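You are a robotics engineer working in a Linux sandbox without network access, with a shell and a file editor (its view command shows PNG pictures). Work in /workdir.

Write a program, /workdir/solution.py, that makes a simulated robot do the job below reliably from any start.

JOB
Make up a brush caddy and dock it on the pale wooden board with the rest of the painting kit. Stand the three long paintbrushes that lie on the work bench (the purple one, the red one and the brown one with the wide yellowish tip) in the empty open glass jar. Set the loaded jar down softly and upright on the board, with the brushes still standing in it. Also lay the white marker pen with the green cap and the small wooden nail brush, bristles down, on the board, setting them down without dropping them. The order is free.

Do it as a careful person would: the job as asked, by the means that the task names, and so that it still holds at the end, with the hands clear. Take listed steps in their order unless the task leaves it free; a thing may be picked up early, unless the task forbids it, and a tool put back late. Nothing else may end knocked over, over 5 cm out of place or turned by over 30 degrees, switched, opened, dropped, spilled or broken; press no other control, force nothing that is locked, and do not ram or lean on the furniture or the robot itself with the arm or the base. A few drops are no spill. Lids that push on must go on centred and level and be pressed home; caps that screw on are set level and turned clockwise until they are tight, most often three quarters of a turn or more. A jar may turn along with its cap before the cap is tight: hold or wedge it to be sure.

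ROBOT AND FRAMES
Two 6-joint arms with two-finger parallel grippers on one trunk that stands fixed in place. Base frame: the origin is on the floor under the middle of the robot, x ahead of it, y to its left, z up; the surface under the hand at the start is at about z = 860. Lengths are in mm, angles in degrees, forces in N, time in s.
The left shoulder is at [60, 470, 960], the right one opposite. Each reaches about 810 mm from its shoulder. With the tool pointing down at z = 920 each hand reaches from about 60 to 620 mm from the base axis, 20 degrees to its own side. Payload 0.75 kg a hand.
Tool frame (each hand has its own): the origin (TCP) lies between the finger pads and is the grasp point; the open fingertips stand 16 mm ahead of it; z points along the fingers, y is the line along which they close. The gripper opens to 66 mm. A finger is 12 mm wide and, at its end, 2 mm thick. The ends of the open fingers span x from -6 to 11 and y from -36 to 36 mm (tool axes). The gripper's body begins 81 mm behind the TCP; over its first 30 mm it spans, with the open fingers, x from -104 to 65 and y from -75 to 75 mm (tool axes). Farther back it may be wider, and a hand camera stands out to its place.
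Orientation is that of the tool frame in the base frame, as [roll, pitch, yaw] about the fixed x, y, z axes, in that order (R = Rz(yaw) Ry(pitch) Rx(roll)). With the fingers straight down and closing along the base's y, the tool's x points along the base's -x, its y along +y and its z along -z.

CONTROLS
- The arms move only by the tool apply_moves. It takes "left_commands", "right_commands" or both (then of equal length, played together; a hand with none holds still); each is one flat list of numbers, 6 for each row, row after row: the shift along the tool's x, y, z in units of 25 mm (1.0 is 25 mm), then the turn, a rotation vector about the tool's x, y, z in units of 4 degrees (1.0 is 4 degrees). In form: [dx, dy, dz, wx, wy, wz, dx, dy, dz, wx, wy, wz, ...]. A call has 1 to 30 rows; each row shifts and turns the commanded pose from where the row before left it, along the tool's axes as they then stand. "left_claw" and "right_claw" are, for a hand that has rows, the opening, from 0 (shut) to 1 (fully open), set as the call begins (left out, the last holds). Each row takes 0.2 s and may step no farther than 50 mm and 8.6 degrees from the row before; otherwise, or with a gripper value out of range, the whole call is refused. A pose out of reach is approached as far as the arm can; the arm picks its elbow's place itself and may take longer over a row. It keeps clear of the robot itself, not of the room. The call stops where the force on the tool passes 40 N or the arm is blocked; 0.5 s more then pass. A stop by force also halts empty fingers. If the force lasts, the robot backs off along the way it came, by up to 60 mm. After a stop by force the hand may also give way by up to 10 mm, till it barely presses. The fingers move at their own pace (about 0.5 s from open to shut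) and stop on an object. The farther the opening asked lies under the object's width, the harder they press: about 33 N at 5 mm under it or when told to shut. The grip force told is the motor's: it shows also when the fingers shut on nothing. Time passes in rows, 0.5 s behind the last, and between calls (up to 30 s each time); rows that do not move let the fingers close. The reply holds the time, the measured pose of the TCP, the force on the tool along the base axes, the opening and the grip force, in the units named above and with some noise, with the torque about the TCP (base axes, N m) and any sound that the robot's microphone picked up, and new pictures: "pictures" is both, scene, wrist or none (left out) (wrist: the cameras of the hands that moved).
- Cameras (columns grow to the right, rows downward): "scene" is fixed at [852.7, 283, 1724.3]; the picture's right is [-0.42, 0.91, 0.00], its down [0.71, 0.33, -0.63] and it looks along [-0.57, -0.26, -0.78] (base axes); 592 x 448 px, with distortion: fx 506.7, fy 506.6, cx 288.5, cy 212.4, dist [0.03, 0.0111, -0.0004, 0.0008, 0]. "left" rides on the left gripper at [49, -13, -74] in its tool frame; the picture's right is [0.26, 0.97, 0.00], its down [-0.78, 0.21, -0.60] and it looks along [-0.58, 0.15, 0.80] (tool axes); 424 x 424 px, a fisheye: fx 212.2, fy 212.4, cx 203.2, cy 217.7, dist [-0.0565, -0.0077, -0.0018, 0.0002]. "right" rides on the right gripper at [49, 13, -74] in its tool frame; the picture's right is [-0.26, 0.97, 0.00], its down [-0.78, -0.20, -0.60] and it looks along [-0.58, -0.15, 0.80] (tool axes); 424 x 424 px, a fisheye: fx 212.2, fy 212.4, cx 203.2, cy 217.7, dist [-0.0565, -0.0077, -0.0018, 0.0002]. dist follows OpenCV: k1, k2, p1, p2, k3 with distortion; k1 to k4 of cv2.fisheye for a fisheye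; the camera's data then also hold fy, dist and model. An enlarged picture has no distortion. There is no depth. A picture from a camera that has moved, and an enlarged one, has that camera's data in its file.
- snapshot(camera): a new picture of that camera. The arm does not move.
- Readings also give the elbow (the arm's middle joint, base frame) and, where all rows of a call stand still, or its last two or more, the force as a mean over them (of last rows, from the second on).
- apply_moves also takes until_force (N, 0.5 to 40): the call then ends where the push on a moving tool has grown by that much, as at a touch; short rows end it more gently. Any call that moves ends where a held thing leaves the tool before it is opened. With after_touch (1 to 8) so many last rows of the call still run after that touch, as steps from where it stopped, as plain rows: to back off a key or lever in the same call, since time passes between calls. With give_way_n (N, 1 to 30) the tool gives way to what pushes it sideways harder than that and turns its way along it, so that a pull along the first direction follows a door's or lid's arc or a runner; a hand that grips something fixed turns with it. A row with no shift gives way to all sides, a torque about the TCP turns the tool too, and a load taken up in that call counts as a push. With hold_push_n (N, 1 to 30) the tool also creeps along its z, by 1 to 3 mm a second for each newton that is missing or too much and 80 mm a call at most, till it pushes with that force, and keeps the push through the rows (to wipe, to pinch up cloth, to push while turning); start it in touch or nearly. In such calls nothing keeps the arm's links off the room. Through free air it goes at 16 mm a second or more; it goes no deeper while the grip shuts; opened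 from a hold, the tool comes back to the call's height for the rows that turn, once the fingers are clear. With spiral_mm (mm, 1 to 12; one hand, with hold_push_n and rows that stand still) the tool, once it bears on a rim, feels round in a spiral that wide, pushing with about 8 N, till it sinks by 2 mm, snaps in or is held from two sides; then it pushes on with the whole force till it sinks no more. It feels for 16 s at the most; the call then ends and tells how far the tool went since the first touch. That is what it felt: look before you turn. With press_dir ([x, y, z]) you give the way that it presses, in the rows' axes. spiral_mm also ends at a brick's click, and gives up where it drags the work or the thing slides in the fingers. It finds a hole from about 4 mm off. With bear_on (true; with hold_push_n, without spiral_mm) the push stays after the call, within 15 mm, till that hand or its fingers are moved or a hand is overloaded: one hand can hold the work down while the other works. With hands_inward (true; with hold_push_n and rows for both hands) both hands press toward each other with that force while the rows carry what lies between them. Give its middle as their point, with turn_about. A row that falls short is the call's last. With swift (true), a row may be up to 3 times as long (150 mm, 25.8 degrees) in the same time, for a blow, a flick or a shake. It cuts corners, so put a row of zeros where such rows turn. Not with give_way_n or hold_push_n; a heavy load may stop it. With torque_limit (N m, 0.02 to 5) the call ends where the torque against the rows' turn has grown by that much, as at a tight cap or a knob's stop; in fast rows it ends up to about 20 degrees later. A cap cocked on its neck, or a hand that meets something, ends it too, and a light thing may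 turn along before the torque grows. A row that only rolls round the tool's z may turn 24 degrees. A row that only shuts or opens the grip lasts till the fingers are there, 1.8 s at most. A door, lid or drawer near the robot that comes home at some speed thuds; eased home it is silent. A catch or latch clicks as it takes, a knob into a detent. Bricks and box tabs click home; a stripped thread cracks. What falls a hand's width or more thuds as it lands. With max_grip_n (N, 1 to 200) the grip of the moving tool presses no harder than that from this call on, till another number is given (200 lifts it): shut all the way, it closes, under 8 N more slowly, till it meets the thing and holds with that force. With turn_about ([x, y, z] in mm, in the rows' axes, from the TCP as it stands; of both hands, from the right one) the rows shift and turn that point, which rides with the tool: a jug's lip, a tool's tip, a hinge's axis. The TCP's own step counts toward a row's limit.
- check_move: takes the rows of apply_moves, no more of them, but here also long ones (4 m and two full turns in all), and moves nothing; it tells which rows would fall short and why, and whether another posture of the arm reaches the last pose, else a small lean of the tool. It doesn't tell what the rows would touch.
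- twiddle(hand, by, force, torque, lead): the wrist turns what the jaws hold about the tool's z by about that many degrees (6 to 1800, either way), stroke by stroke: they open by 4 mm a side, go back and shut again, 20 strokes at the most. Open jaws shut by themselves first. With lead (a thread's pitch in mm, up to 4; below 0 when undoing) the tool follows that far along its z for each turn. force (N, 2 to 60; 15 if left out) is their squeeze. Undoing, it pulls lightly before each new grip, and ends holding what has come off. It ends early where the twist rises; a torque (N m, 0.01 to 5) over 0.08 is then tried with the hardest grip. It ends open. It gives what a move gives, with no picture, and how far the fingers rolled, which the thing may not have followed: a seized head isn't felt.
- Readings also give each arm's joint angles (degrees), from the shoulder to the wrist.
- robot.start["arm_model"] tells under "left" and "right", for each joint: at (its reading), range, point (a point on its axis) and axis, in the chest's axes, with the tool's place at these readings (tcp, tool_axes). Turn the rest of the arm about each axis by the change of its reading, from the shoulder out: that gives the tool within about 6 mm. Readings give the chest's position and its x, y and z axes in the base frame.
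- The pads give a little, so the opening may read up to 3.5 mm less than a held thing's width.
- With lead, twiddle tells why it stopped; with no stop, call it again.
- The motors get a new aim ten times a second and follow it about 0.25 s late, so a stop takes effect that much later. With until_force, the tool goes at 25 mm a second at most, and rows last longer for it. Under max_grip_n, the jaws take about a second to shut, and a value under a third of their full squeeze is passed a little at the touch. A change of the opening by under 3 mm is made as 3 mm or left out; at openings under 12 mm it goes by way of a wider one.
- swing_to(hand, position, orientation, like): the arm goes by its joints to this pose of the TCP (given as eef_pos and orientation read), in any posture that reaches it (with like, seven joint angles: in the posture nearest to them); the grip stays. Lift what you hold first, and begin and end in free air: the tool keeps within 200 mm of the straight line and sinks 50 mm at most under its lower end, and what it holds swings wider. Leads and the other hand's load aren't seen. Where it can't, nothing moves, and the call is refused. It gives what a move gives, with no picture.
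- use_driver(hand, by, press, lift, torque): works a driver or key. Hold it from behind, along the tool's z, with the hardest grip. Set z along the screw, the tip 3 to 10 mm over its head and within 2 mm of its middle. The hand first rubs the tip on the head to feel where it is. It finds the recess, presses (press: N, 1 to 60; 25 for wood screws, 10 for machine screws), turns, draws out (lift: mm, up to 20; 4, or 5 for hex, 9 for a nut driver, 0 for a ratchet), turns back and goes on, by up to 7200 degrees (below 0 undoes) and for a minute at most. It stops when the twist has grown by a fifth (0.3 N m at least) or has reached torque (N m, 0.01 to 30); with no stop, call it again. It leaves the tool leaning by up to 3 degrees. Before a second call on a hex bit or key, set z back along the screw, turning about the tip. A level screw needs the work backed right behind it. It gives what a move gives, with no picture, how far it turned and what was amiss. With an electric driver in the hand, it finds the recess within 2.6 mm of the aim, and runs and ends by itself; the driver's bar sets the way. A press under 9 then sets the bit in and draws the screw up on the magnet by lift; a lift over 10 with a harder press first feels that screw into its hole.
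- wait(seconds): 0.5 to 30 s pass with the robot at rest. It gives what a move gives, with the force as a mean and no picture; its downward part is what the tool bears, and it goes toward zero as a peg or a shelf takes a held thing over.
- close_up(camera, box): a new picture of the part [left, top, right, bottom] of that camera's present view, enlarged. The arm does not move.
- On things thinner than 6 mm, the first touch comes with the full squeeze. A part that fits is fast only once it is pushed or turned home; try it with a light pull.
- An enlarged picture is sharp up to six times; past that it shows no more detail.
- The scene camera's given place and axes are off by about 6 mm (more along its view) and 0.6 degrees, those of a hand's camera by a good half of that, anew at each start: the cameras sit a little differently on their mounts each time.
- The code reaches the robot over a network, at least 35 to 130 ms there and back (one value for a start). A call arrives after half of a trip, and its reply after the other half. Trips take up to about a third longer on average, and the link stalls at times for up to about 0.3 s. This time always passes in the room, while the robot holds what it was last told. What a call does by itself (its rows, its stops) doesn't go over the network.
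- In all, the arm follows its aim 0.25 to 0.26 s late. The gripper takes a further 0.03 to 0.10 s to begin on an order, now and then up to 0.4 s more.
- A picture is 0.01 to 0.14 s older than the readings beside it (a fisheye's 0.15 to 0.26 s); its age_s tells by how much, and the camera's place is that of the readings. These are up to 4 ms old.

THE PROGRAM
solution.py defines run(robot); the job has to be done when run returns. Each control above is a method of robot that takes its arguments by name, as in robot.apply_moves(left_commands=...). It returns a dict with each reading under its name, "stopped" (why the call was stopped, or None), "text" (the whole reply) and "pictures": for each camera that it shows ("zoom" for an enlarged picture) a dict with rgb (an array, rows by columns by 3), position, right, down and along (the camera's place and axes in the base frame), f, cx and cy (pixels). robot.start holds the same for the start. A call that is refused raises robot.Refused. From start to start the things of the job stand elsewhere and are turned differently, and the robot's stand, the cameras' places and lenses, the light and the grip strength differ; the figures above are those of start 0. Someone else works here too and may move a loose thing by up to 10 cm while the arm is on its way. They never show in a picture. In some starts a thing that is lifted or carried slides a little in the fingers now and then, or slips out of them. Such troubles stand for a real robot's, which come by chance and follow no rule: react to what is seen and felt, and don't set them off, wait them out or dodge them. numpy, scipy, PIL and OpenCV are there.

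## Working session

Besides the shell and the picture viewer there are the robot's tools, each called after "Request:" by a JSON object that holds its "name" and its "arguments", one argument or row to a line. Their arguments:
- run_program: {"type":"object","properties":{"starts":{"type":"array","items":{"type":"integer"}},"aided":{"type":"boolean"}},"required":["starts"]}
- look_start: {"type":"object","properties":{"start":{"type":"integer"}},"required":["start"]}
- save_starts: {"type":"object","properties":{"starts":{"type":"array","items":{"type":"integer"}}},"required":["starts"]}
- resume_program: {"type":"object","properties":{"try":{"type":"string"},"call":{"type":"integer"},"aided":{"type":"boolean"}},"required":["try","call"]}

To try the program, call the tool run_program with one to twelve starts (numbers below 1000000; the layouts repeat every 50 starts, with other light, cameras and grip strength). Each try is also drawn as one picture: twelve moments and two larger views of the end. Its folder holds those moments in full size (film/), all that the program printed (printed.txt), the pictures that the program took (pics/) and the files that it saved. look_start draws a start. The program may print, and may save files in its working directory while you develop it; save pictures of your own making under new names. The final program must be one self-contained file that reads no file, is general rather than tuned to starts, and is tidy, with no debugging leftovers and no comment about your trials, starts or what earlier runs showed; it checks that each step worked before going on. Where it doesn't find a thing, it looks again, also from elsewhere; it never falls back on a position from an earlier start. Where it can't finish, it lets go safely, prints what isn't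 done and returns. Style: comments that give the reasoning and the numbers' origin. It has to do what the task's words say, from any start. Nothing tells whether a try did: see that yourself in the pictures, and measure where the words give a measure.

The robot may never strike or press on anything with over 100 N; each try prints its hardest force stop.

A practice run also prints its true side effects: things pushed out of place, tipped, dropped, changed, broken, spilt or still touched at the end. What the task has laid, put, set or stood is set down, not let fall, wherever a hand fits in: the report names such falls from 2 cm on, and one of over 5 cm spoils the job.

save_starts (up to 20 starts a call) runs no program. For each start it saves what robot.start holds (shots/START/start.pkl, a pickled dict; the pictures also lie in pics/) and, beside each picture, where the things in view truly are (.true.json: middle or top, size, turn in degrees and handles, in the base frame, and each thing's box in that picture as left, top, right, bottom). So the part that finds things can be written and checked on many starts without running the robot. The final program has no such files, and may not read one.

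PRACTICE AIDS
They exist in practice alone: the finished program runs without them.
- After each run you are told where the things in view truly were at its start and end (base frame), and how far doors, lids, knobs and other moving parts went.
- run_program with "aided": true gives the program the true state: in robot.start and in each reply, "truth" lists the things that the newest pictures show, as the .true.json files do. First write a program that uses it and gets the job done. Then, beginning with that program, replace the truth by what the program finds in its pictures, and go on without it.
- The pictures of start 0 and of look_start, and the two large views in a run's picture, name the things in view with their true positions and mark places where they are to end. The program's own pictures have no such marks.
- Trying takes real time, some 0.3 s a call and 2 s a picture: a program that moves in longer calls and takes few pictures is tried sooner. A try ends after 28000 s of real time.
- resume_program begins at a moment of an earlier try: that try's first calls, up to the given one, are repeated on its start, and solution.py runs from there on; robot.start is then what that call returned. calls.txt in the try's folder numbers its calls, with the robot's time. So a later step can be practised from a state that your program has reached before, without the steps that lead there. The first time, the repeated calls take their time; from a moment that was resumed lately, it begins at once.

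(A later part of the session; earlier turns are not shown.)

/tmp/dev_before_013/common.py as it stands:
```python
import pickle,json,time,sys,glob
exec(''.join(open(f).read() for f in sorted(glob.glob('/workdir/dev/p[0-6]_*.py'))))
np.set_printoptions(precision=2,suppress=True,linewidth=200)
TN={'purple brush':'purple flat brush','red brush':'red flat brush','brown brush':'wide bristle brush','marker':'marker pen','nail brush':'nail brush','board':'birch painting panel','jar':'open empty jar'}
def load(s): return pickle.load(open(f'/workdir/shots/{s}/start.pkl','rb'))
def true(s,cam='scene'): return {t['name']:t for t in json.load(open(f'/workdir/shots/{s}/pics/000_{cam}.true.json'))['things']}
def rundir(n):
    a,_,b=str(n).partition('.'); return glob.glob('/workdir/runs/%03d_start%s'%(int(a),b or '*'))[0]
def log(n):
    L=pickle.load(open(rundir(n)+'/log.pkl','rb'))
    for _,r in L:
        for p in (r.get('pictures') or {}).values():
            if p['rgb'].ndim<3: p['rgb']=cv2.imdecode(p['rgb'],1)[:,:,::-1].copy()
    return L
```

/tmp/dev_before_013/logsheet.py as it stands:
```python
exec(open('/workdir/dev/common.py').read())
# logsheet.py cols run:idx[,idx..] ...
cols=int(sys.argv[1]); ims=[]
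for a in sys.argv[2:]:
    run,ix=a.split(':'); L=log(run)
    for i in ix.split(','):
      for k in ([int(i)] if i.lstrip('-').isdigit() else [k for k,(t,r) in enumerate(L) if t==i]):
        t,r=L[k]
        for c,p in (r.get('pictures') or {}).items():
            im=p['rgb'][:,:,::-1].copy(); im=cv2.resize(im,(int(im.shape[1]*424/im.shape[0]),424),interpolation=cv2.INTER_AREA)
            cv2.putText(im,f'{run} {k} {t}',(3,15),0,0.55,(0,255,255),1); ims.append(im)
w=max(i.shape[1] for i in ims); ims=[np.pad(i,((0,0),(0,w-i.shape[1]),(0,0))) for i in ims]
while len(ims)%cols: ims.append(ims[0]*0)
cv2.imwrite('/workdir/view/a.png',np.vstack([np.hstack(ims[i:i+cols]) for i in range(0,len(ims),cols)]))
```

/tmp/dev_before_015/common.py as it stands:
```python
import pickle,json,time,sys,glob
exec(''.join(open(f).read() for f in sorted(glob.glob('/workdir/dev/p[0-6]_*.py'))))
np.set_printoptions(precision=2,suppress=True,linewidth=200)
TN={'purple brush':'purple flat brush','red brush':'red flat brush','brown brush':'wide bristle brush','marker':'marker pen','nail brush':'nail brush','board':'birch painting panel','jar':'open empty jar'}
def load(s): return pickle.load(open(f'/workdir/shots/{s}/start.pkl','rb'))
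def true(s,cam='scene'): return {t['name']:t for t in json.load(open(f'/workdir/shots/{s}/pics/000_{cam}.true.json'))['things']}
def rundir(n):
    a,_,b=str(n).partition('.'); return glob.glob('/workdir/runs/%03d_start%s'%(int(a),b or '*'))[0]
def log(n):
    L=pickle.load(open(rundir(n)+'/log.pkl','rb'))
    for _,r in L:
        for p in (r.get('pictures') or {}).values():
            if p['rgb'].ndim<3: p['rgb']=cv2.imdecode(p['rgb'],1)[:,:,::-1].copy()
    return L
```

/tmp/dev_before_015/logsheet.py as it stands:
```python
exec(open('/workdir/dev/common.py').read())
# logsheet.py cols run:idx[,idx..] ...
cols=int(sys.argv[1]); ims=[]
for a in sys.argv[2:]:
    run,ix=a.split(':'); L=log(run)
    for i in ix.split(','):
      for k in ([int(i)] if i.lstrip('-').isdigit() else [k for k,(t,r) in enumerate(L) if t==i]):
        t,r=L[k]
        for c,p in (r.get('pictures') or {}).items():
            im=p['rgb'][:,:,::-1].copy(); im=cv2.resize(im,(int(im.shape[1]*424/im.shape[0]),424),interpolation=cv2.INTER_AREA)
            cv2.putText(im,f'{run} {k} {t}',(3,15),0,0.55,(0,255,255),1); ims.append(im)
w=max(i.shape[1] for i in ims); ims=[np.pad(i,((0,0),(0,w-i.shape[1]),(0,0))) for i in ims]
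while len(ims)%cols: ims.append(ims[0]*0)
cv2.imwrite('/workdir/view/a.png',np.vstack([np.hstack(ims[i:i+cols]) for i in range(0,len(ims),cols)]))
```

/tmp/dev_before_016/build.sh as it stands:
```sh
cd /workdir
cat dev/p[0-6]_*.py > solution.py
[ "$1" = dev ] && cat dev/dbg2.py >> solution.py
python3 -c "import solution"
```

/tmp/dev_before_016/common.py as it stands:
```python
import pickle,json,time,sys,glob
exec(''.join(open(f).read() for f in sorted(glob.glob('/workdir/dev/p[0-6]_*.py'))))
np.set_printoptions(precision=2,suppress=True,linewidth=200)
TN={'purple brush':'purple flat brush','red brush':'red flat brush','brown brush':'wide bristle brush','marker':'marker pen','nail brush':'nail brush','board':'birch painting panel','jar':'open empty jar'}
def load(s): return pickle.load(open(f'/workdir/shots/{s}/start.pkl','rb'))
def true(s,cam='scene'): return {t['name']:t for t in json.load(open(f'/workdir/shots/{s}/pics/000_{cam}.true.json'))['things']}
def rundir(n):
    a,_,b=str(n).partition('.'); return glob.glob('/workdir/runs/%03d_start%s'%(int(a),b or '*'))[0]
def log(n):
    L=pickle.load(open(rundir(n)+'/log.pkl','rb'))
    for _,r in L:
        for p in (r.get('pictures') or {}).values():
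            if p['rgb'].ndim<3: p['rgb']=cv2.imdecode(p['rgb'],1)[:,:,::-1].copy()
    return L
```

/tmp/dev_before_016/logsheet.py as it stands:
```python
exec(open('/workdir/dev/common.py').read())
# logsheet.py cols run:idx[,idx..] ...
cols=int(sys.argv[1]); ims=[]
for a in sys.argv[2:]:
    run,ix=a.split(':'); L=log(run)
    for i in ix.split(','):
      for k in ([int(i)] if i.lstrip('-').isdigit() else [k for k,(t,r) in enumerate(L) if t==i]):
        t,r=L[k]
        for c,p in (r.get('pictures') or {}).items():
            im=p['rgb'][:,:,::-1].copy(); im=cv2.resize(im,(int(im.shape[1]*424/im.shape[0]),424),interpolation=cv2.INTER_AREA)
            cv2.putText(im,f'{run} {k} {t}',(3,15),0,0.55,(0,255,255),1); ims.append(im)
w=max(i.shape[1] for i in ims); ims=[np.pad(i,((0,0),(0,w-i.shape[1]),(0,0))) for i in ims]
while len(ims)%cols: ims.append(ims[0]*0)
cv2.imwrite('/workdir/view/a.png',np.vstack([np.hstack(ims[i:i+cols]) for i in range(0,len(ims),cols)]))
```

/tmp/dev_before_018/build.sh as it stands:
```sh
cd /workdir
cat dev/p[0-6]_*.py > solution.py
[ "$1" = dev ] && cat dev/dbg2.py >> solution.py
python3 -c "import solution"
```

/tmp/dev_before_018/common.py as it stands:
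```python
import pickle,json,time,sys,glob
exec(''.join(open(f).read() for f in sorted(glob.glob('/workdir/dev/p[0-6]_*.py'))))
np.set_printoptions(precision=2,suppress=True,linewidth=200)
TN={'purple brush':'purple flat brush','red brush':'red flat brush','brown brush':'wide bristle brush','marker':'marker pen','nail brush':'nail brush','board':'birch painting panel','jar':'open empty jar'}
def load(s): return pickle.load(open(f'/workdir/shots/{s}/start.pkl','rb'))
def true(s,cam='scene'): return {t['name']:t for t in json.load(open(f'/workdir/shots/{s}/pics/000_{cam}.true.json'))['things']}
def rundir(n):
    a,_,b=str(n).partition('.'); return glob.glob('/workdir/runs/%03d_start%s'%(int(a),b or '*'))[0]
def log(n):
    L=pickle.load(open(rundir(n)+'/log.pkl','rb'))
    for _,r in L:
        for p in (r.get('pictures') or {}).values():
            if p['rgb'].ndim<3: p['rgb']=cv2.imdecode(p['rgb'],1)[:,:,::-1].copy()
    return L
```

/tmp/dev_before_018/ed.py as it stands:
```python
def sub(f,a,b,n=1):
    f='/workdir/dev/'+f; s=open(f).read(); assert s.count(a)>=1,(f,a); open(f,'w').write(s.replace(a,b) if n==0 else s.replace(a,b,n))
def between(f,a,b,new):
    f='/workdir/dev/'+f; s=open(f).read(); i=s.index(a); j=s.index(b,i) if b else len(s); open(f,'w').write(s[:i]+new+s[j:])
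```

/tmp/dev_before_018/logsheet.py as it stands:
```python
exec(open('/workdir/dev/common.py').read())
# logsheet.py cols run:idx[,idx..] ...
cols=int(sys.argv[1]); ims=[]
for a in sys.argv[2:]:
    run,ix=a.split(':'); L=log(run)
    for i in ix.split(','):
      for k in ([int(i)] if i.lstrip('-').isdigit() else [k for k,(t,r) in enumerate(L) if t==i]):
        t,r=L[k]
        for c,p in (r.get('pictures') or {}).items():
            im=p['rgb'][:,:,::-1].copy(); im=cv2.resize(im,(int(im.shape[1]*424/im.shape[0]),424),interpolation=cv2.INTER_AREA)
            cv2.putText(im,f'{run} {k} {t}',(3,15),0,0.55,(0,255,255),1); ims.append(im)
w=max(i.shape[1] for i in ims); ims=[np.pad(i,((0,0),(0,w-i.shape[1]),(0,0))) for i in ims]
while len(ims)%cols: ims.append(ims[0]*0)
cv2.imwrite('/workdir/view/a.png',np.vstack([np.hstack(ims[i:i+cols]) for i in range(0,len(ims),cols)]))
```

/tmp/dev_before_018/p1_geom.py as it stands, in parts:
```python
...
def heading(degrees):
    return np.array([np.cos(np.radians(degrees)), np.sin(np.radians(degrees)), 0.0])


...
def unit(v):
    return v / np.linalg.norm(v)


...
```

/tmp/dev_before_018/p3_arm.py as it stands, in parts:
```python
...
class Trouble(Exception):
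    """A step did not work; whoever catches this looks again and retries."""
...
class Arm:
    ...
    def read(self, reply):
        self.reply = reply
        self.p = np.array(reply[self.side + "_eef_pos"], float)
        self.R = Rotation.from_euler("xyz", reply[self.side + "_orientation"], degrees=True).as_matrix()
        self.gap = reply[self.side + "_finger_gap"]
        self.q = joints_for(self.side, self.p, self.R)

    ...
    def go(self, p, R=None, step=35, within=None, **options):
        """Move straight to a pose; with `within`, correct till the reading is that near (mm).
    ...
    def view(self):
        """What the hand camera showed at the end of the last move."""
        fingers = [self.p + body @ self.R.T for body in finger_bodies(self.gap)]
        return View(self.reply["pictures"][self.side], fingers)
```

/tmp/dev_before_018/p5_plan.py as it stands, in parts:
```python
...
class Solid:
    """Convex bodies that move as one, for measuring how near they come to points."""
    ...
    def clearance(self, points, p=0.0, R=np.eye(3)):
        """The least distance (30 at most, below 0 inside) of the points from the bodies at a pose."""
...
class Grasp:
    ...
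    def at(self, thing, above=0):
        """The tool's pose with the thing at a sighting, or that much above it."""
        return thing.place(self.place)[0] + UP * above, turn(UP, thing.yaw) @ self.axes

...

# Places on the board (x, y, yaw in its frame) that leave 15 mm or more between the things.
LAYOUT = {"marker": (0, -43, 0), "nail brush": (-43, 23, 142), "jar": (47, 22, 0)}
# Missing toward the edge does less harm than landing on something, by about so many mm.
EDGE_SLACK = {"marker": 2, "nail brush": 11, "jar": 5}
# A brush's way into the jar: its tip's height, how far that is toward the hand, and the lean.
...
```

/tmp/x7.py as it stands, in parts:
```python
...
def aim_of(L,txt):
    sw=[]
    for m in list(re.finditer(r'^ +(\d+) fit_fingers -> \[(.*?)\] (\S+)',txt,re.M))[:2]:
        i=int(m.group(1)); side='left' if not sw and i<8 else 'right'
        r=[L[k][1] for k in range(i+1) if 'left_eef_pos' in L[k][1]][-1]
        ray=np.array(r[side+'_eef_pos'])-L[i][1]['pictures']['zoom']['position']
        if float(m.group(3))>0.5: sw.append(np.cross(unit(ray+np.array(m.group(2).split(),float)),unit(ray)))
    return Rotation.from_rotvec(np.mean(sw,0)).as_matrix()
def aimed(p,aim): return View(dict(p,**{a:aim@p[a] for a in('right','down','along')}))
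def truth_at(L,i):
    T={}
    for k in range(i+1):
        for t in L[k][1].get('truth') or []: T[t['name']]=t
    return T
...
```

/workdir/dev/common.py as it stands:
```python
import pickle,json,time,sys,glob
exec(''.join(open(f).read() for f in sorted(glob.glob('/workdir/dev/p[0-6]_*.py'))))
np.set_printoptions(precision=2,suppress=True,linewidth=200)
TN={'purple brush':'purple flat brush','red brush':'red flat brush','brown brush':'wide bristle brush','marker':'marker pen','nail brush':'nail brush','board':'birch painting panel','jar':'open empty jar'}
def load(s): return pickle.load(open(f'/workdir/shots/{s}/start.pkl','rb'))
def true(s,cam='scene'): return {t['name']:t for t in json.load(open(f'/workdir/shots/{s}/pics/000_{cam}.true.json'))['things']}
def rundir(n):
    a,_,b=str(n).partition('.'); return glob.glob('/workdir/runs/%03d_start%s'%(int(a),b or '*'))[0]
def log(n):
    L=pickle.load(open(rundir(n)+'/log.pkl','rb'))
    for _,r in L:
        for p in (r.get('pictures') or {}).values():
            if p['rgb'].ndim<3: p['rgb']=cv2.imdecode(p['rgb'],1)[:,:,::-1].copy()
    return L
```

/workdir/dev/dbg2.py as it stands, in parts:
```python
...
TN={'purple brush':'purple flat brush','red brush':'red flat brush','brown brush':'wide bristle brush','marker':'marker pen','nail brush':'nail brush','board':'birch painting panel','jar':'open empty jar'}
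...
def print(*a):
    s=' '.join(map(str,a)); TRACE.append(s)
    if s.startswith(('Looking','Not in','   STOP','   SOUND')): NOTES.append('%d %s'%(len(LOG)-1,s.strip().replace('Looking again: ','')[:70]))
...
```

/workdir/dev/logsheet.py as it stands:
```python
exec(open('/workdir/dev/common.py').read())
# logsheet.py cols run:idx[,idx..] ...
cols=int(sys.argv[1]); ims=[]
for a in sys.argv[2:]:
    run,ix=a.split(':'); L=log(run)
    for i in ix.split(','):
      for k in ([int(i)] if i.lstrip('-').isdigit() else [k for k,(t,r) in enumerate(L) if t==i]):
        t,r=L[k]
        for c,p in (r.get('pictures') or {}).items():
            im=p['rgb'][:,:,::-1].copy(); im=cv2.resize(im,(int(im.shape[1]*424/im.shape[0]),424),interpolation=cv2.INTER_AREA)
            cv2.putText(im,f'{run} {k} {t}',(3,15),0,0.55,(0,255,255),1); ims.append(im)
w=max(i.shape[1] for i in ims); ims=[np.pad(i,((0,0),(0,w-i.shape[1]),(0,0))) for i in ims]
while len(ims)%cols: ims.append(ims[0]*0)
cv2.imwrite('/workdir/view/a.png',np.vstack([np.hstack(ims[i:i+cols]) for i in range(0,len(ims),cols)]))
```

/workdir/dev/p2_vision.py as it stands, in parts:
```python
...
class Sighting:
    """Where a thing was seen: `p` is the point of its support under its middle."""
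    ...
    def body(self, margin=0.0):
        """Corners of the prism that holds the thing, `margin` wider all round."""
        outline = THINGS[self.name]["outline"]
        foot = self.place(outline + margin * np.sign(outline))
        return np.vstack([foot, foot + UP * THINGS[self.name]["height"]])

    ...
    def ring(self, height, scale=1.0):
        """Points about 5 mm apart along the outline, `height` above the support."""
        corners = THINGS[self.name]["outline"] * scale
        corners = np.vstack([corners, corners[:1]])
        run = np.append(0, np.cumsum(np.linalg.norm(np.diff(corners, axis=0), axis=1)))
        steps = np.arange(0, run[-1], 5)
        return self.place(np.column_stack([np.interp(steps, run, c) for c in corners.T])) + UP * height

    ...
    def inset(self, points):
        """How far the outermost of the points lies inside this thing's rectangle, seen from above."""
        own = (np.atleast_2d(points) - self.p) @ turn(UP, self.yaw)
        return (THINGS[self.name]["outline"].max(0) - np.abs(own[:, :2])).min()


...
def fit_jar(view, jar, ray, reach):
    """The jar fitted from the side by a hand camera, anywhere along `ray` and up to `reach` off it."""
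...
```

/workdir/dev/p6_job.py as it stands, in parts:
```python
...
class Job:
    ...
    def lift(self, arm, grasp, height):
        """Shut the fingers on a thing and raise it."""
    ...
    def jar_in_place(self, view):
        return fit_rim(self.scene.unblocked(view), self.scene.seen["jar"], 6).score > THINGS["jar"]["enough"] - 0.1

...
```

```bash
cd /workdir && python3 - <<'EOF'
import re
for s in (33,38):
    t=open(f'/workdir/runs/019_start{s}/trace.txt').read()
    print(s,re.findall(r'(\d+) fit_jar',t))
EOF
python3 dev/logsheet.py 3 19.33:122,123,182,183 19.38:160,161
```

```text
33 ['122', '182']
38 ['158']
```

```bash
cd /workdir && cat > /tmp/k1.py <<'EOF'
exec(open('/tmp/x7.py').read().split("if __name__")[0])
def pose(L,i,side):
    r=[L[k][1] for k in range(i+1) if side+'_eef_pos' in L[k][1]][-1]
    return np.array(r[side+'_eef_pos']),Rotation.from_euler('xyz',r[side+'_orientation'],degrees=True).as_matrix(),r[side+'_finger_gap']
def small(c): return dict(c,rgb=np.asarray(c['rgb'],np.uint8))
C=[]
for d in sorted(sum((glob.glob('/workdir/runs/%s_start*'%a) for a in sys.argv[1:]),[])):
    run='%d.%s'%(int(d[14:17]),d.split('start')[1]); txt=open(d+'/trace.txt').read(); L=log(run); aim=aim_of(L,txt); lines=txt.split('\n'); jar=None
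    for n,line in enumerate(lines):
        m=re.match(r' +\d+ inspect -> <jar \[(.*?)\] y0 s(\S+)',line)
        if m and float(m.group(2))>0.4: jar=np.array(m.group(1).split(),float)
        m=re.match(r'(\d+) pick_jar +<(\w+) jar az(\S+) t(\S+)',line)
        if m: b=int(m.group(1)); side=m.group(2); az,tilt=int(m.group(3)),int(m.group(4))
        m=re.match(r' +(\d+) fit_fingers -> \[(.*?)\] (\S+)',line)
        if m: fs=np.array(m.group(2).split(),float); fsc=float(m.group(3))
        m=re.match(r' +(\d+) fit_jar -> <jar \[(.*?)\] y0 s(\S+)',line)
        if m:
            i=int(m.group(1)); k=i+1
            while L[k][1]['call'][1].get(side+'_claw')!=0 and k<i+12: k+=1
            if L[k][1]['call'][1].get(side+'_claw')!=0: continue
            t0,t1=truth_at(L,i)[TN['jar']],truth_at(L,k-1)[TN['jar']]; t2=truth_at(L,k)[TN['jar']]
            C.append(dict(run=run,i=i,side=side,az=az,tilt=tilt,jar=jar,fs=fs,fsc=fsc,fit=np.array(m.group(2).split(),float),sc=float(m.group(3)),pose=pose(L,i,side),
              wrist=small(L[i-1][1]['pictures'][side]),scene=small(aimed(L[i][1]['pictures']['zoom'],aim).camera),before=small(aimed(L[b][1]['pictures']['zoom'],aim).camera),
              true=np.array(t0['centre']),push=np.array(t1['centre'])-t0['centre'],push2=np.array(t2['centre'])-t1['centre'],dyaw=t1['yaw']-t0['yaw'],gap=L[k][1][side+'_finger_gap'],p1=pose(L,k-1,side)[0],p2=pose(L,k,side)[0],bias=jar[:2]-t0['centre'][:2]))
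pickle.dump(C,open('/tmp/jars.pkl','wb'))
for c in C: print(c['run'],c['i'],c['side'][0],c['az'],c['tilt'],'fs',c['fs'][:2].round(),c['fsc'],'d',(c['fit']-c['jar']).round(),c['sc'],'push',c['push'][:2],c['dyaw'],'shut',c['push2'][:2],(c['p2']-c['p1']).round(),'gap',c['gap'])
EOF
python3 /tmp/k1.py 016 017 018 019 | sed 's/\. / /g; s/\.\]/]/g; s/  */ /g'
```

```text
16.14 119 l 180 -45 fs [-1 8] 0.88 d [ 7 -2 7] 0.47 push [0 0] 0.0 shut [ 0 -1] [1 0 0] gap 55.2
16.14 170 l 180 -45 fs [ 1 10] 0.62 d [-168 -94 27] 0.51 push [0 0] 0.0 shut [ 1 -1] [ 0 -0 0] gap 55.0
16.16 160 r 190 -45 fs [-5 3] 0.82 d [ 0 4 -4] 0.4 push [3 4] 2.0 shut [0 3] [1 1 1] gap 59.7
16.18 159 l 180 -55 fs [1 6] 0.69 d [ 4 -6 5] 0.45 push [ 4 -1] -5.0 shut [ 1 -5] [ 1 -0 0] gap 55.1
16.19 172 r 170 -55 fs [ -1 -11] 0.8 d [ 2 17 1] 0.46 push [3 0] 4.0 shut [2 3] [ 3 -0 2] gap 54.4
16.20 135 r 170 -55 fs [-2 6] 0.76 d [ 3 -6 6] 0.49 push [0 0] 0.0 shut [0 1] [ 0 -0 -0] gap 54.5
16.20 196 l 170 -55 fs [ 4 -1] 0.33 d [-10 -1 -2] 0.5 push [ 5 -3] -6.0 shut [ 2 -4] [ 2 -0 3] gap 54.0
16.21 154 l 170 -45 fs [ 1 -3] 0.73 d [-2 3 -3] 0.43 push [0 0] 0.0 shut [1 0] [ 2 -0 4] gap 54.6
16.22 160 l 170 -45 fs [3 8] 0.91 d [-1 -8 6] 0.5 push [0 0] 0.0 shut [ 0 -3] [1 0 0] gap 55.3
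16.23 160 l 170 -45 fs [ 2 13] 0.83 d [ 4 -18 5] 0.47 push [ 7 -2] -12.0 shut [ 0 -5] [ 1 -1 2] gap 55.0
17.24 166 r 170 -45 fs [8 4] 0.89 d [-8 0 -8] 0.42 push [6 2] 5.0 shut [1 2] [ 1 1 -0] gap 63.1
17.25 126 l 180 -45 fs [4 6] 0.88 d [ -3 -10 1] 0.42 push [0 0] 0.0 shut [1 0] [ 2 -1 4] gap 54.1
17.25 179 r 170 -45 fs [-4 -7] 0.9 d [ 9 -1 5] 0.4 push [0 0] 0.0 shut [0 0] [ 0 -0 1] gap 55.4
17.26 166 l 190 -45 fs [0 4] 0.78 d [ 4 -6 3] 0.44 push [ 2 -2] -1.0 shut [ 3 -5] [ 2 -1 1] gap 54.8
17.27 158 l 190 -55 fs [3 8] 0.75 d [ -2 -10 8] 0.42 push [0 0] 0.0 shut [ 1 -4] [ 1 0 -0] gap 55.2
17.28 152 l 180 -45 fs [-3 4] 0.79 d [-2 -6 -6] 0.42 push [0 0] 0.0 shut [ 9 -3] [ 2 -2 4] gap 53.5
17.29 161 r 180 -55 fs [ 0 10] 0.91 d [ -6 -4 -13] 0.41 push [3 1] 4.0 shut [1 5] [1 2 3] gap 59.8
17.30 627 l 180 -45 fs [-7 2] 0.68 d [ 9 -2 7] 0.41 push [0 0] 0.0 shut [ 0 -1] [ 0 -0 0] gap 55.2
17.31 159 r 180 -55 fs [-2 6] 0.64 d [ -7 -4 -10] 0.46 push [0 0] 0.0 shut [2 2] [2 2 2] gap 59.7
18.15 159 r 180 -45 fs [-2 -2] 0.8 d [6 2 0] 0.41 push [0 0] 0.0 shut [1 0] [ 2 -0 2] gap 54.0
18.24 158 r 170 -45 fs [8 4] 0.9 d [-8 -2 -8] 0.42 push [3 2] 3.0 shut [0 0] [ 0 0 -1] gap 64.8
18.24 175 r 170 -45 fs [8 4] 0.9 d [-7 0 -8] 0.44 push [4 2] 4.0 shut [0 2] [ 1 0 -0] gap 62.7
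18.29 158 r 180 -55 fs [-1 10] 0.9 d [ -4 -7 -12] 0.43 push [0 0] 0.0 shut [ 0 -1] [-1 0 -2] gap 64.4
18.29 175 r 180 -55 fs [ 0 10] 0.91 d [ -5 -7 -13] 0.39 push [2 1] 4.0 shut [0 0] [-0 0 -0] gap 63.7
18.30 188 l 190 -45 fs [-6 2] 0.7 d [ 9 -3 8] 0.3 push [0 0] 0.0 shut [ 1 -3] [ 2 -1 0] gap 54.8
18.32 170 r 190 -45 fs [-1 6] 0.7 d [-1 -6 -5] 0.47 push [0 0] 0.0 shut [1 1] [1 1 3] gap 55.1
18.33 133 l 190 -45 fs [4 3] 0.86 d [-3 -8 2] 0.44 push [0 0] 0.0 shut [ 2 -4] [ 1 -1 2] gap 55.2
18.33 283 l 190 -55 fs [11 4] 0.17 d [ -4 -10 -1] 0.44 push [5 0] -6.0 shut [ 2 -5] [ 2 -1 2] gap 54.6
18.34 161 l 200 -55 fs [ 3 -13] 0.85 d [-3 15 3] 0.47 push [0 0] 0.0 shut [0 1] [-0 -0 -0] gap 55.4
18.35 156 l 190 -45 fs [2 4] 0.78 d [-5 -7 -9] 0.48 push [2 0] -4.0 shut [ 1 -1] [ 1 0 -0] gap 62.9
19.24 159 r 170 -45 fs [8 4] 0.89 d [-8 -1 -8] 0.41 push [5 2] 6.0 shut [1 1] [1 0 0] gap 63.3
19.29 155 r 180 -55 fs [ 0 10] 0.91 d [ -5 -7 -13] 0.43 push [0 0] 0.0 shut [1 0] [1 1 0] gap 63.5
19.30 156 l 190 -45 fs [-5 1] 0.7 d [7 2 6] 0.28 push [0 0] 0.0 shut [0 1] [ 0 -0 0] gap 55.2
19.33 122 l 190 -45 fs [4 2] 0.85 d [ 0 -9 -3] 0.44 push [ 9 -4] -7.0 shut [ 1 -2] [ 1 -1 0] gap 63.0
19.33 182 l 190 -55 fs [14 4] 0.15 d [ 0 -11 -2] 0.43 push [17 -3] -14.0 shut [0 1] [-1 -0 3] gap 58.4
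19.36 139 l 180 -45 fs [ 3 -4] 0.89 d [-4 5 -6] 0.44 push [2 0] 4.0 shut [2 3] [1 0 1] gap 60.5
19.36 218 l 200 -55 fs [ 2 -8] 0.84 d [-124 -20 10] 0.31 push [0 0] 0.0 shut [1 0] [ 1 -0 0] gap 54.2
19.37 153 r 170 -45 fs [ 0 -1] 0.87 d [2 8 3] 0.51 push [7 0] 11.0 shut [3 6] [2 1 0] gap 54.7
19.38 158 r 180 -45 fs [-3 3] 0.85 d [ 4 1 -5] 0.41 push [12 5] 9.0 shut [1 4] [1 1 0] gap 58.3
19.39 128 l 180 -45 fs [ 1 -10] 0.86 d [-10 9 -7] 0.44 push [0 0] 0.0 shut [ 1 -1] [ 2 -0 1] gap 62.0
19.39 192 r 180 -45 fs [-8 10] 0.56 d [ -7 -18 -20] 0.32 push [ 1 -1] 2.0 shut [ 0 -2] [-1 -1 -1] gap 63.7
```

```bash
cd /workdir && cat > /tmp/e7.py <<'EOF'
exec(open('/workdir/dev/ed.py').read())
F='p6_job.py'
between(F,'''        rough, reach = (Sighting("jar", jar.p - shift), 6)''','''        self.lift(arm, grasp, 18)''','''        jar, reach = (Sighting("jar", jar.p - shift), 6) if score > 0.5 else (jar, 22)
        # The hand points some degrees off its reading, so it drifts as it slides in: it looks again on the way.
        for distance in (30, 14, 0):
            jar = fit_jar(arm.view(), jar, unit(arm.p - view.position), reach)
            if jar.score < 0.2 or not self.jar_in_place(view):
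                raise Trouble("the jar is not where it was")
            (p, R), reach = grasp.at(jar), 6
            arm.go(p + distance * heading(grasp.azimuth), R, step=7, within=2, look="wrist")
''')
EOF
python3 /tmp/e7.py && sh dev/build.sh dev && cat > /tmp/l1.py <<'EOF'
exec(open('/workdir/dev/common.py').read())
from scipy.optimize import minimize
b=Sighting('board',np.zeros(3))
def rooms(v):
    S={'marker':Sighting('marker',[v[0],v[1],0],0),'nail brush':Sighting('nail brush',[v[2],v[3],0],v[4]),'jar':Sighting('jar',[v[5],v[6],0],0)}
    ins=[b.inset(s.ring(0)) for s in S.values()]
    ap=[Solid([S[a].body()]).clearance(S[c].ring(9)) for a,c in(('marker','nail brush'),('marker','jar'),('nail brush','jar'))]
    return np.array(ins),np.array(ap)
print(rooms([0,-43,-43,23,142,47,22]))
for sl in ([2,11,5],[2,6,4],[2,3,3],[0,0,0]):
    def f(v):
        i,a=rooms(v); r=np.append(i+sl,a); return np.log(np.exp(-r/1.0).sum())
    r=minimize(f,[0,-43,-43,23,142,47,22],method='Nelder-Mead',options=dict(maxfev=1500)); print(sl,r.x.round(),rooms(r.x.round()))
EOF
python3 /tmp/l1.py; python3 /tmp/x4.py 019 | tail -30
```

```text
(array([13.  ,  3.62,  9.5 ]), array([18.79, 22.86, 15.56]))
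[2, 11, 5] [  0. -42. -43.  22. 140.  46.  22.] (array([14.  ,  3.76,  9.95]), array([15.88, 21.86, 15.89]))
[2, 6, 4] [  0. -44. -40.  18. 140.  47.  22.] (array([12.  ,  7.17,  9.5 ]), array([13.88, 23.86, 15.09]))
[2, 3, 3] [  0. -42. -37.  22. 148.  49.  22.] (array([14.  ,  7.27,  7.5 ]), array([19.28, 21.86,  9.58]))
[0, 0, 0] [  0. -45. -36.  12. 146.  47.  19.] (array([11.  ,  9.45,  9.5 ]), array([11.41, 21.86, 10.04]))
019_start24 bias [3. 6.] mar [1. 2.] nai [-3.  1.] jar [2. 2.]
019_start29 bias [4. 0.] mar [-1. -1.] nai [ 6. -4.] jar [-0.  4.]
019_start30 bias [-6.  6.] mar [4. 2.] nai [-3. -2.] jar [ 2. -4.]
019_start33 bias [-2. -6.] mar [ 1. -2.] nai [-3. -2.] jar [ 2. -3.] jar [-2. -1.]
019_start36 bias [-2.  0.] mar [2. 7.] nai [ 4. 16.] jar [3. 2.] jar [1. 1.]
019_start37 bias [-4.  3.] mar [-5. -1.] nai [-1.  3.] jar [-1.  2.]
019_start38 bias [ 6. -2.] mar [-2. -6.] nai [0. 6.] jar [ 1. -1.]
019_start39 bias [ 3. -5.] mar [ 4. -1.] nai [-8. -4.] jar [-1. -2.] jar [-3.  1.]
```

```bash
cd /workdir && python3 - <<'EOF'
exec(open('/workdir/dev/ed.py').read())
sub('p5_plan.py','''leave 15 mm or more between the things.
LAYOUT = {"marker": (0, -43, 0), "nail brush": (-43, 23, 142), "jar": (47, 22, 0)}''','''leave 14 mm or more between the things, and 7 mm to the edge.
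LAYOUT = {"marker": (0, -44, 0), "nail brush": (-40, 18, 140), "jar": (47, 22, 0)}''')
sub('p5_plan.py','{"marker": 2, "nail brush": 11, "jar": 5}','{"marker": 2, "nail brush": 6, "jar": 4}')
EOF
sh dev/build.sh dev; for s in 36 39; do grep -A12 "bring_to_board.*nail" runs/019_start$s/trace.txt | grep -v "<board" | cut -c1-170; done; i=$(grep -A6 "bring_to_board.*nail" runs/019_start36/trace.txt | grep load_error | awk '{print $1}'); j=$(grep -A6 "bring_to_board.*nail" runs/019_start39/trace.txt | grep load_error | awk '{print $1}'); k=$(grep -A12 "bring_to_board.*nail" runs/019_start36/trace.txt | grep inspect | head -1| awk '{print $1}'); python3 dev/logsheet.py 3 19.36:$i,$k 19.39:$j
```

```text
58 bring_to_board   <right nail brush az0 t-30 r0> 
  57 roomiest -> 14.44 <nail brush [381.1   6.2 878. ] y-64 s0.00 err [ 33.1 251.2] -37> 
  61 board_moved -> False 
  62 scan -> <nail brush [381.8 -13.5 902.9] y-61 s0.56 err [ -4.2 -15.5] 4> 
  62 load_error -> [  0. -20.   0.] 
63 set_down   <right nail brush az0 t-30 r0> <nail brush [381.1   6.2 878. ] y-64 s0.00 err [-4.9  4.2] 1> [ 0.  20.  -1.3]
  67 touch_down -> True z 900.4 gap 35.0 F [2.1, 1.5, 6.6] ([387.0, 22.0, 898.0], 115.0, 4, [878.0, 918.0])
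72 survey 
  73 inspect -> <nail brush [386.1  19.2 878. ] y-65 s0.79 err [-1.9 -0.8] 0> 
  73 in_the_way -> None 
74 stand_in_jar   <left purple brush az180 t15 r0>
55 bring_to_board   <right nail brush az0 t0 r0> 
  54 roomiest -> 14.45 <nail brush [269. -38. 878.] y-142 s0.00 err [-32. 158.] 39> 
  58 board_moved -> False 
  59 scan -> <nail brush [284.  -36.6 902.8] y-139 s0.45 err [11.  -1.6] 0> 
  59 load_error -> [15.  2.  0.] 
60 set_down   <right nail brush az0 t0 r0> <nail brush [269. -38. 878.] y-142 s0.00 err [-4. -3.] -3> [-15.   -2.   -0.4]
  64 touch_down -> True z 915.7 gap 35.0 F [1.1, 2.3, 7.5] ([258.0, -37.0, 900.0], 41.0, 9, [877.0, 924.0])
68 survey 
  69 inspect -> <nail brush [267. -42. 878.] y-141 s0.83 err [ 8. -5.] -3> 
  69 in_the_way -> None 
70 stand_in_jar   <left purple brush az180 t15 r0>
```

View /workdir/view/a.png

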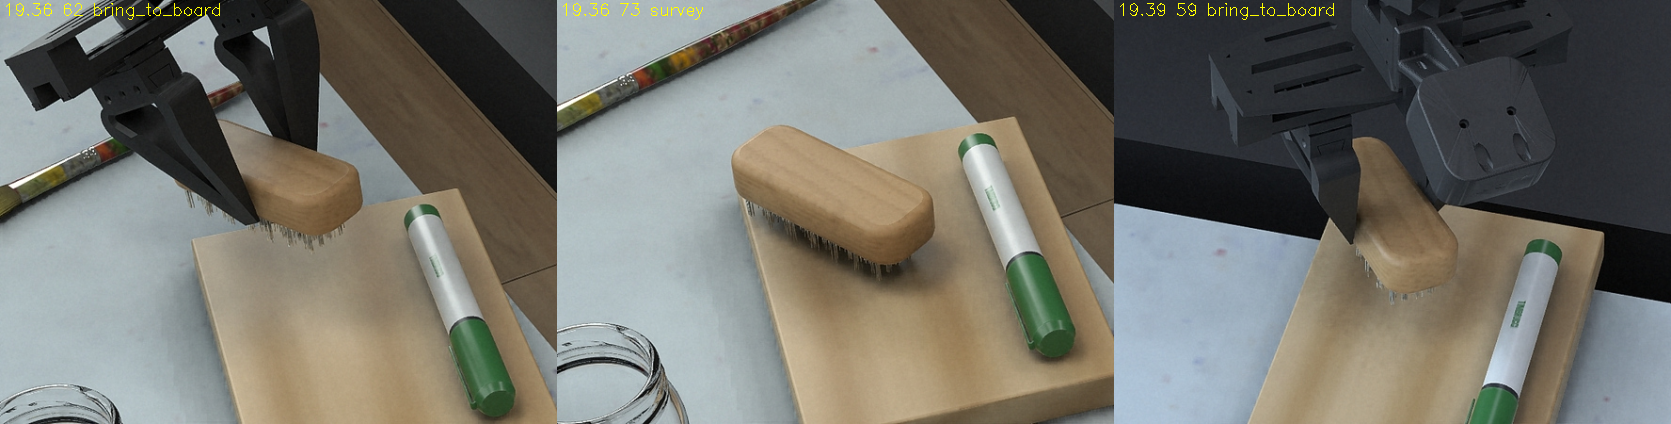

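Request:
{"name": "run_program", "arguments": {
  "starts": [33,38,39,37,29,23],
  "aided": true
}}

```text
start 33: the program ran to its end; ended at 335 s after 213 calls; force stops 0; side effects: none; picture: runs/020_start33/film.png
truly, at the start (base frame, mm): purple flat brush middle [475.0, 176.0, 865.0], turned 4.0 degrees; open empty jar middle [490.0, 59.0, 903.0], turned -28.0 degrees; red flat brush middle [391.0, 366.0, 865.0], turned -18.0 degrees; wide bristle brush middle [392.0, -194.0, 865.0], turned 5.0 degrees; birch painting panel middle [317.0, 7.0, 869.0], turned 83.0 degrees; marker pen middle [355.0, 254.0, 869.0], turned -19.0 degrees; nail brush middle [367.0, -327.0, 877.0], turned 44.0 degrees; red pigment jar middle [632.0, -83.0, 917.0], turned -90.0 degrees; red-stained jar lid middle [597.0, 13.0, 865.0], turned 90.0 degrees; lilac tissue middle [599.0, -203.0, 860.0], its own corners [[577.0, -126.0, 860.0], [526.0, -234.0, 860.0], [621.0, -279.0, 860.0], [672.0, -171.0, 860.0]], 100% lying open; white tissue middle [597.0, -224.0, 861.0], its own corners [[568.0, -150.0, 861.0], [527.0, -262.0, 860.0], [625.0, -298.0, 860.0], [666.0, -186.0, 862.0]], 100% lying open; pencil middle [621.0, -142.0, 863.0], turned 157.0 degrees
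truly, at the end (base frame, mm): purple flat brush middle [362.0, 65.0, 975.0], turned 6.0 degrees; open empty jar middle [342.0, 53.0, 921.0], turned -28.0 degrees; red flat brush middle [362.0, 55.0, 967.0], turned 4.0 degrees; wide bristle brush middle [363.0, 45.0, 971.0], turned 4.0 degrees; birch painting panel middle [320.0, 7.0, 869.0], turned 83.0 degrees; marker pen middle [276.0, 20.0, 887.0], turned 84.0 degrees; nail brush middle [328.0, -29.0, 895.0], turned -57.0 degrees; weighing dish middle [400.0, 590.0, 875.0], turned -90.0 degrees; recipe card middle [330.0, -730.0, 860.0], its own corners [[288.0, -669.0, 860.0], [297.0, -796.0, 860.0], [372.0, -791.0, 860.0], [363.0, -664.0, 860.0]], 100% lying open; pestle middle [357.0, 779.0, 954.0], turned -34.0 degrees; porcelain muller middle [535.0, 610.0, 911.0], turned -90.0 degrees; mortar middle [386.0, 760.0, 905.0], turned -60.0 degrees; granite grinding slab middle [615.0, 435.0, 870.0], turned -87.0 degrees
truly, parts that move: right hot plate heat dial turns from 210 (shut) to 0 (open) degrees: 210 at the start, 210 to 210 on the way, 210 at the end
OK calls 214 cpu 33 inset [9, 12, 8] apart [7, 19, 11] |

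start 38: the program ran to its end; ended at 381 s after 237 calls; force stops 0; side effects: none; picture: runs/020_start38/film.png
truly, at the start (base frame, mm): purple flat brush middle [352.0, 211.0, 865.0], turned -88.0 degrees; open empty jar middle [404.0, -5.0, 903.0], turned 87.0 degrees; red flat brush middle [395.0, 161.0, 865.0], turned 86.0 degrees; wide bristle brush middle [371.0, -297.0, 865.0], turned -57.0 degrees; birch painting panel middle [389.0, -123.0, 869.0], turned 177.0 degrees; marker pen middle [258.0, 134.0, 869.0], turned -85.0 degrees; nail brush middle [230.0, -281.0, 877.0], turned 119.0 degrees; red-stained jar lid middle [547.0, -87.0, 865.0], turned 90.0 degrees; red pigment jar middle [582.0, -183.0, 917.0], turned -90.0 degrees; pigment spoon middle [550.0, 175.0, 867.0], turned 5.0 degrees; navy jar lid middle [584.0, 31.0, 865.0], turned -90.0 degrees; violet pigment jar middle [620.0, -108.0, 917.0], turned -90.0 degrees; pencil middle [571.0, -242.0, 863.0], turned 157.0 degrees; lilac tissue middle [549.0, -303.0, 860.0], its own corners [[527.0, -226.0, 860.0], [476.0, -334.0, 860.0], [571.0, -379.0, 860.0], [622.0, -271.0, 860.0]], 100% lying open; white tissue middle [547.0, -324.0, 861.0], its own corners [[518.0, -250.0, 861.0], [477.0, -362.0, 860.0], [575.0, -398.0, 860.0], [616.0, -286.0, 862.0]], 100% lying open
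truly, at the end (base frame, mm): purple flat brush middle [428.0, 4.0, 960.0], turned 0.0 degrees; open empty jar middle [414.0, 0.0, 903.0], turned 95.0 degrees; red flat brush middle [434.0, 9.0, 950.0], turned 0.0 degrees; wide bristle brush middle [436.0, -2.0, 952.0], turned -1.0 degrees; birch painting panel middle [389.0, -123.0, 869.0], turned 177.0 degrees; marker pen middle [385.0, -176.0, 887.0], turned -6.0 degrees; nail brush middle [352.0, -108.0, 895.0], turned 135.0 degrees; white tissue middle [547.0, -324.0, 861.0], its own corners [[518.0, -250.0, 861.0], [477.0, -362.0, 860.0], [575.0, -398.0, 860.0], [616.0, -286.0, 862.0]], 100% lying open; lilac tissue middle [549.0, -303.0, 860.0], its own corners [[527.0, -226.0, 860.0], [476.0, -334.0, 860.0], [571.0, -379.0, 860.0], [622.0, -271.0, 860.0]], 100% lying open; granite grinding slab middle [565.0, 335.0, 870.0], turned -87.0 degrees; batch stamp middle [430.0, -770.0, 899.0], turned -90.0 degrees
truly, parts that move: right hot plate heat dial turns from 210 (shut) to 0 (open) degrees: 210 at the start, 210 to 210 on the way, 210 at the end
BAD ['purple brush', 'red brush', 'brown brush', 'jar'] calls 238 cpu 60 inset [0, 10, -92] apart [15, 30, 30] | 166 the jar is not where it was; 180 the jar is not where it was; 194 the jar is not where it was; 206 the jar is not where it was; 222 the jar is not where it was; 233 the jar is not where it was; 237 Not in place: jar

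start 39: the program ran to its end; ended at 358 s after 215 calls; force stops 0; side effects: none; picture: runs/020_start39/film.png
truly, at the start (base frame, mm): purple flat brush middle [453.0, 378.0, 865.0], turned -97.0 degrees; open empty jar middle [539.0, 127.0, 903.0], turned -40.0 degrees; red flat brush middle [354.0, 242.0, 865.0], turned -84.0 degrees; wide bristle brush middle [480.0, -256.0, 865.0], turned 88.0 degrees; birch painting panel middle [309.0, -10.0, 869.0], turned -180.0 degrees; marker pen middle [251.0, 201.0, 869.0], turned 95.0 degrees; nail brush middle [301.0, -199.0, 877.0], turned 179.0 degrees; red pigment jar middle [632.0, -83.0, 917.0], turned -90.0 degrees; red-stained jar lid middle [597.0, 12.0, 865.0], turned 90.0 degrees; pigment spoon middle [600.0, 275.0, 867.0], turned 5.0 degrees; lilac tissue middle [599.0, -203.0, 860.0], its own corners [[577.0, -126.0, 860.0], [526.0, -235.0, 860.0], [621.0, -279.0, 860.0], [672.0, -171.0, 860.0]], 100% lying open; white tissue middle [597.0, -224.0, 861.0], its own corners [[568.0, -150.0, 861.0], [527.0, -262.0, 860.0], [625.0, -298.0, 860.0], [666.0, -186.0, 862.0]], 100% lying open; navy jar lid middle [634.0, 131.0, 865.0], turned -90.0 degrees; pencil middle [621.0, -142.0, 863.0], turned 157.0 degrees
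truly, at the end (base frame, mm): purple flat brush middle [367.0, -54.0, 975.0], turned -25.0 degrees; open empty jar middle [352.0, -36.0, 921.0], turned -50.0 degrees; red flat brush middle [373.0, -33.0, 967.0], turned -11.0 degrees; wide bristle brush middle [373.0, -44.0, 970.0], turned -17.0 degrees; birch painting panel middle [309.0, -13.0, 869.0], turned -180.0 degrees; marker pen middle [313.0, 28.0, 887.0], turned 0.0 degrees; nail brush middle [264.0, -38.0, 895.0], turned 47.0 degrees; weighing dish middle [400.0, 590.0, 875.0], turned -90.0 degrees; recipe card middle [330.0, -730.0, 860.0], its own corners [[288.0, -669.0, 860.0], [296.0, -796.0, 860.0], [372.0, -791.0, 860.0], [363.0, -664.0, 860.0]], 100% lying open; granite grinding slab middle [615.0, 435.0, 870.0], turned -87.0 degrees
truly, parts that move: right hot plate heat dial turns from 210 (shut) to 0 (open) degrees: 210 at the start, 210 to 210 on the way, 210 at the end
OK calls 216 cpu 34 inset [14, -2, 8] apart [15, 21, 18] | 199 regrip 55

start 37: the program ran to its end; ended at 298 s after 184 calls; force stops 0; side effects: none; picture: runs/020_start37/film.png
truly, at the start (base frame, mm): purple flat brush middle [493.0, 197.0, 865.0], turned -91.0 degrees; open empty jar middle [504.0, -49.0, 903.0], turned -30.0 degrees; red flat brush middle [425.0, 187.0, 865.0], turned 104.0 degrees; wide bristle brush middle [455.0, -286.0, 865.0], turned -90.0 degrees; birch painting panel middle [360.0, -58.0, 869.0], turned 101.0 degrees; marker pen middle [320.0, 171.0, 869.0], turned 97.0 degrees; nail brush middle [341.0, -340.0, 877.0], turned -85.0 degrees
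truly, at the end (base frame, mm): purple flat brush middle [401.0, -94.0, 977.0], turned -12.0 degrees; open empty jar middle [385.0, -95.0, 921.0], turned -27.0 degrees; red flat brush middle [406.0, -87.0, 969.0], turned -12.0 degrees; wide bristle brush middle [406.0, -100.0, 969.0], turned -6.0 degrees; birch painting panel middle [359.0, -58.0, 869.0], turned 101.0 degrees; marker pen middle [313.0, -67.0, 887.0], turned 103.0 degrees; nail brush middle [364.0, -14.0, 895.0], turned 60.0 degrees; recipe card middle [380.0, -780.0, 860.0], its own corners [[338.0, -719.0, 860.0], [347.0, -846.0, 860.0], [422.0, -841.0, 860.0], [413.0, -714.0, 860.0]], 100% lying open; batch stamp middle [530.0, -720.0, 899.0], turned -90.0 degrees
OK calls 185 cpu 31 inset [6, 5, 13] apart [11, 20, 12] | ~41 nail brush [  6 -73   0]; 41 the nail brush is not where it was

start 29: the program ran to its end; ended at 292 s after 179 calls; force stops 0; side effects: none; picture: runs/020_start29/film.png
truly, at the start (base frame, mm): purple flat brush middle [421.0, 227.0, 865.0], turned -66.0 degrees; open empty jar middle [504.0, 9.0, 903.0], turned -9.0 degrees; red flat brush middle [350.0, 120.0, 865.0], turned -90.0 degrees; wide bristle brush middle [466.0, -374.0, 865.0], turned -108.0 degrees; birch painting panel middle [339.0, -159.0, 869.0], turned -96.0 degrees; marker pen middle [289.0, 111.0, 869.0], turned 116.0 degrees; nail brush middle [366.0, -326.0, 877.0], turned 92.0 degrees; red pigment jar middle [632.0, -233.0, 917.0], turned -90.0 degrees; red-stained jar lid middle [597.0, -137.0, 865.0], turned 90.0 degrees; pigment spoon middle [600.0, 125.0, 867.0], turned 5.0 degrees
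truly, at the end (base frame, mm): purple flat brush middle [389.0, -106.0, 973.0], turned 2.0 degrees; open empty jar middle [365.0, -108.0, 921.0], turned -8.0 degrees; red flat brush middle [383.0, -96.0, 968.0], turned 9.0 degrees; wide bristle brush middle [384.0, -117.0, 972.0], turned 1.0 degrees; birch painting panel middle [339.0, -159.0, 869.0], turned -96.0 degrees; marker pen middle [295.0, -155.0, 887.0], turned 82.0 degrees; nail brush middle [356.0, -203.0, 895.0], turned -59.0 degrees; pestle middle [357.0, 629.0, 954.0], turned -34.0 degrees; weighing dish middle [400.0, 440.0, 875.0], turned -90.0 degrees; mortar middle [386.0, 610.0, 905.0], turned -60.0 degrees; porcelain muller middle [535.0, 460.0, 911.0], turned -90.0 degrees; white tissue middle [597.0, -374.0, 861.0], its own corners [[568.0, -300.0, 861.0], [527.0, -412.0, 860.0], [625.0, -448.0, 860.0], [666.0, -336.0, 862.0]], 100% lying open; lilac tissue middle [599.0, -353.0, 860.0], its own corners [[577.0, -276.0, 860.0], [526.0, -384.0, 860.0], [621.0, -429.0, 860.0], [672.0, -321.0, 860.0]], 100% lying open
truly, parts that move: right hot plate heat dial turns from 210 (shut) to 0 (open) degrees: 210 at the start, 210 to 210 on the way, 210 at the end
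OK calls 180 cpu 29 inset [9, 4, 3] apart [19, 20, 21] |

start 23: the program ran to its end; ended at 292 s after 187 calls; force stops 0; side effects: none; picture: runs/020_start23/film.png
truly, at the start (base frame, mm): purple flat brush middle [412.0, 310.0, 865.0], turned -80.0 degrees; open empty jar middle [417.0, -44.0, 903.0], turned -107.0 degrees; red flat brush middle [308.0, 248.0, 865.0], turned 68.0 degrees; wide bristle brush middle [410.0, -304.0, 865.0], turned 90.0 degrees; birch painting panel middle [262.0, -6.0, 869.0], turned -68.0 degrees; marker pen middle [218.0, 184.0, 869.0], turned -93.0 degrees; nail brush middle [352.0, -304.0, 877.0], turned -92.0 degrees; pigment spoon middle [550.0, 225.0, 867.0], turned 5.0 degrees; navy jar lid middle [584.0, 81.0, 865.0], turned -90.0 degrees; red pigment jar middle [582.0, -133.0, 917.0], turned -90.0 degrees; red-stained jar lid middle [547.0, -38.0, 865.0], turned 90.0 degrees; lilac tissue middle [549.0, -253.0, 860.0], its own corners [[527.0, -176.0, 860.0], [476.0, -285.0, 860.0], [571.0, -329.0, 860.0], [622.0, -221.0, 860.0]], 100% lying open; white tissue middle [547.0, -274.0, 861.0], its own corners [[518.0, -200.0, 861.0], [477.0, -312.0, 860.0], [575.0, -348.0, 860.0], [616.0, -236.0, 862.0]], 100% lying open; pencil middle [571.0, -192.0, 863.0], turned 157.0 degrees; granite grinding slab middle [565.0, 385.0, 870.0], turned -87.0 degrees; violet pigment jar middle [620.0, -58.0, 917.0], turned -90.0 degrees
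truly, at the end (base frame, mm): purple flat brush middle [320.0, -39.0, 973.0], turned -13.0 degrees; open empty jar middle [297.0, -40.0, 921.0], turned -114.0 degrees; red flat brush middle [316.0, -29.0, 970.0], turned -8.0 degrees; wide bristle brush middle [316.0, -51.0, 970.0], turned -20.0 degrees; birch painting panel middle [263.0, -6.0, 869.0], turned -68.0 degrees; marker pen middle [222.0, -23.0, 887.0], turned 109.0 degrees; nail brush middle [264.0, 41.0, 895.0], turned -111.0 degrees; weighing dish middle [350.0, 540.0, 875.0], turned -90.0 degrees; granite grinding slab middle [565.0, 385.0, 870.0], turned -87.0 degrees; recipe card middle [280.0, -780.0, 860.0], its own corners [[238.0, -719.0, 860.0], [246.0, -846.0, 860.0], [322.0, -841.0, 860.0], [313.0, -714.0, 860.0]], 100% lying open; white tissue middle [547.0, -274.0, 861.0], its own corners [[518.0, -200.0, 861.0], [477.0, -312.0, 860.0], [575.0, -348.0, 860.0], [616.0, -236.0, 862.0]], 100% lying open; dish of linseed oil middle [595.0, 565.0, 875.0], turned -90.0 degrees; lilac tissue middle [549.0, -253.0, 860.0], its own corners [[527.0, -176.0, 860.0], [476.0, -285.0, 860.0], [571.0, -329.0, 860.0], [622.0, -221.0, 860.0]], 100% lying open
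truly, parts that move: right hot plate heat dial turns from 210 (shut) to 0 (open) degrees: 210 at the start, 210 to 210 on the way, 210 at the end
OK calls 188 cpu 28 inset [8, 4, 12] apart [13, 24, 16] | ~162 open empty [ 8 -6  0]; 169 regrip 54
```

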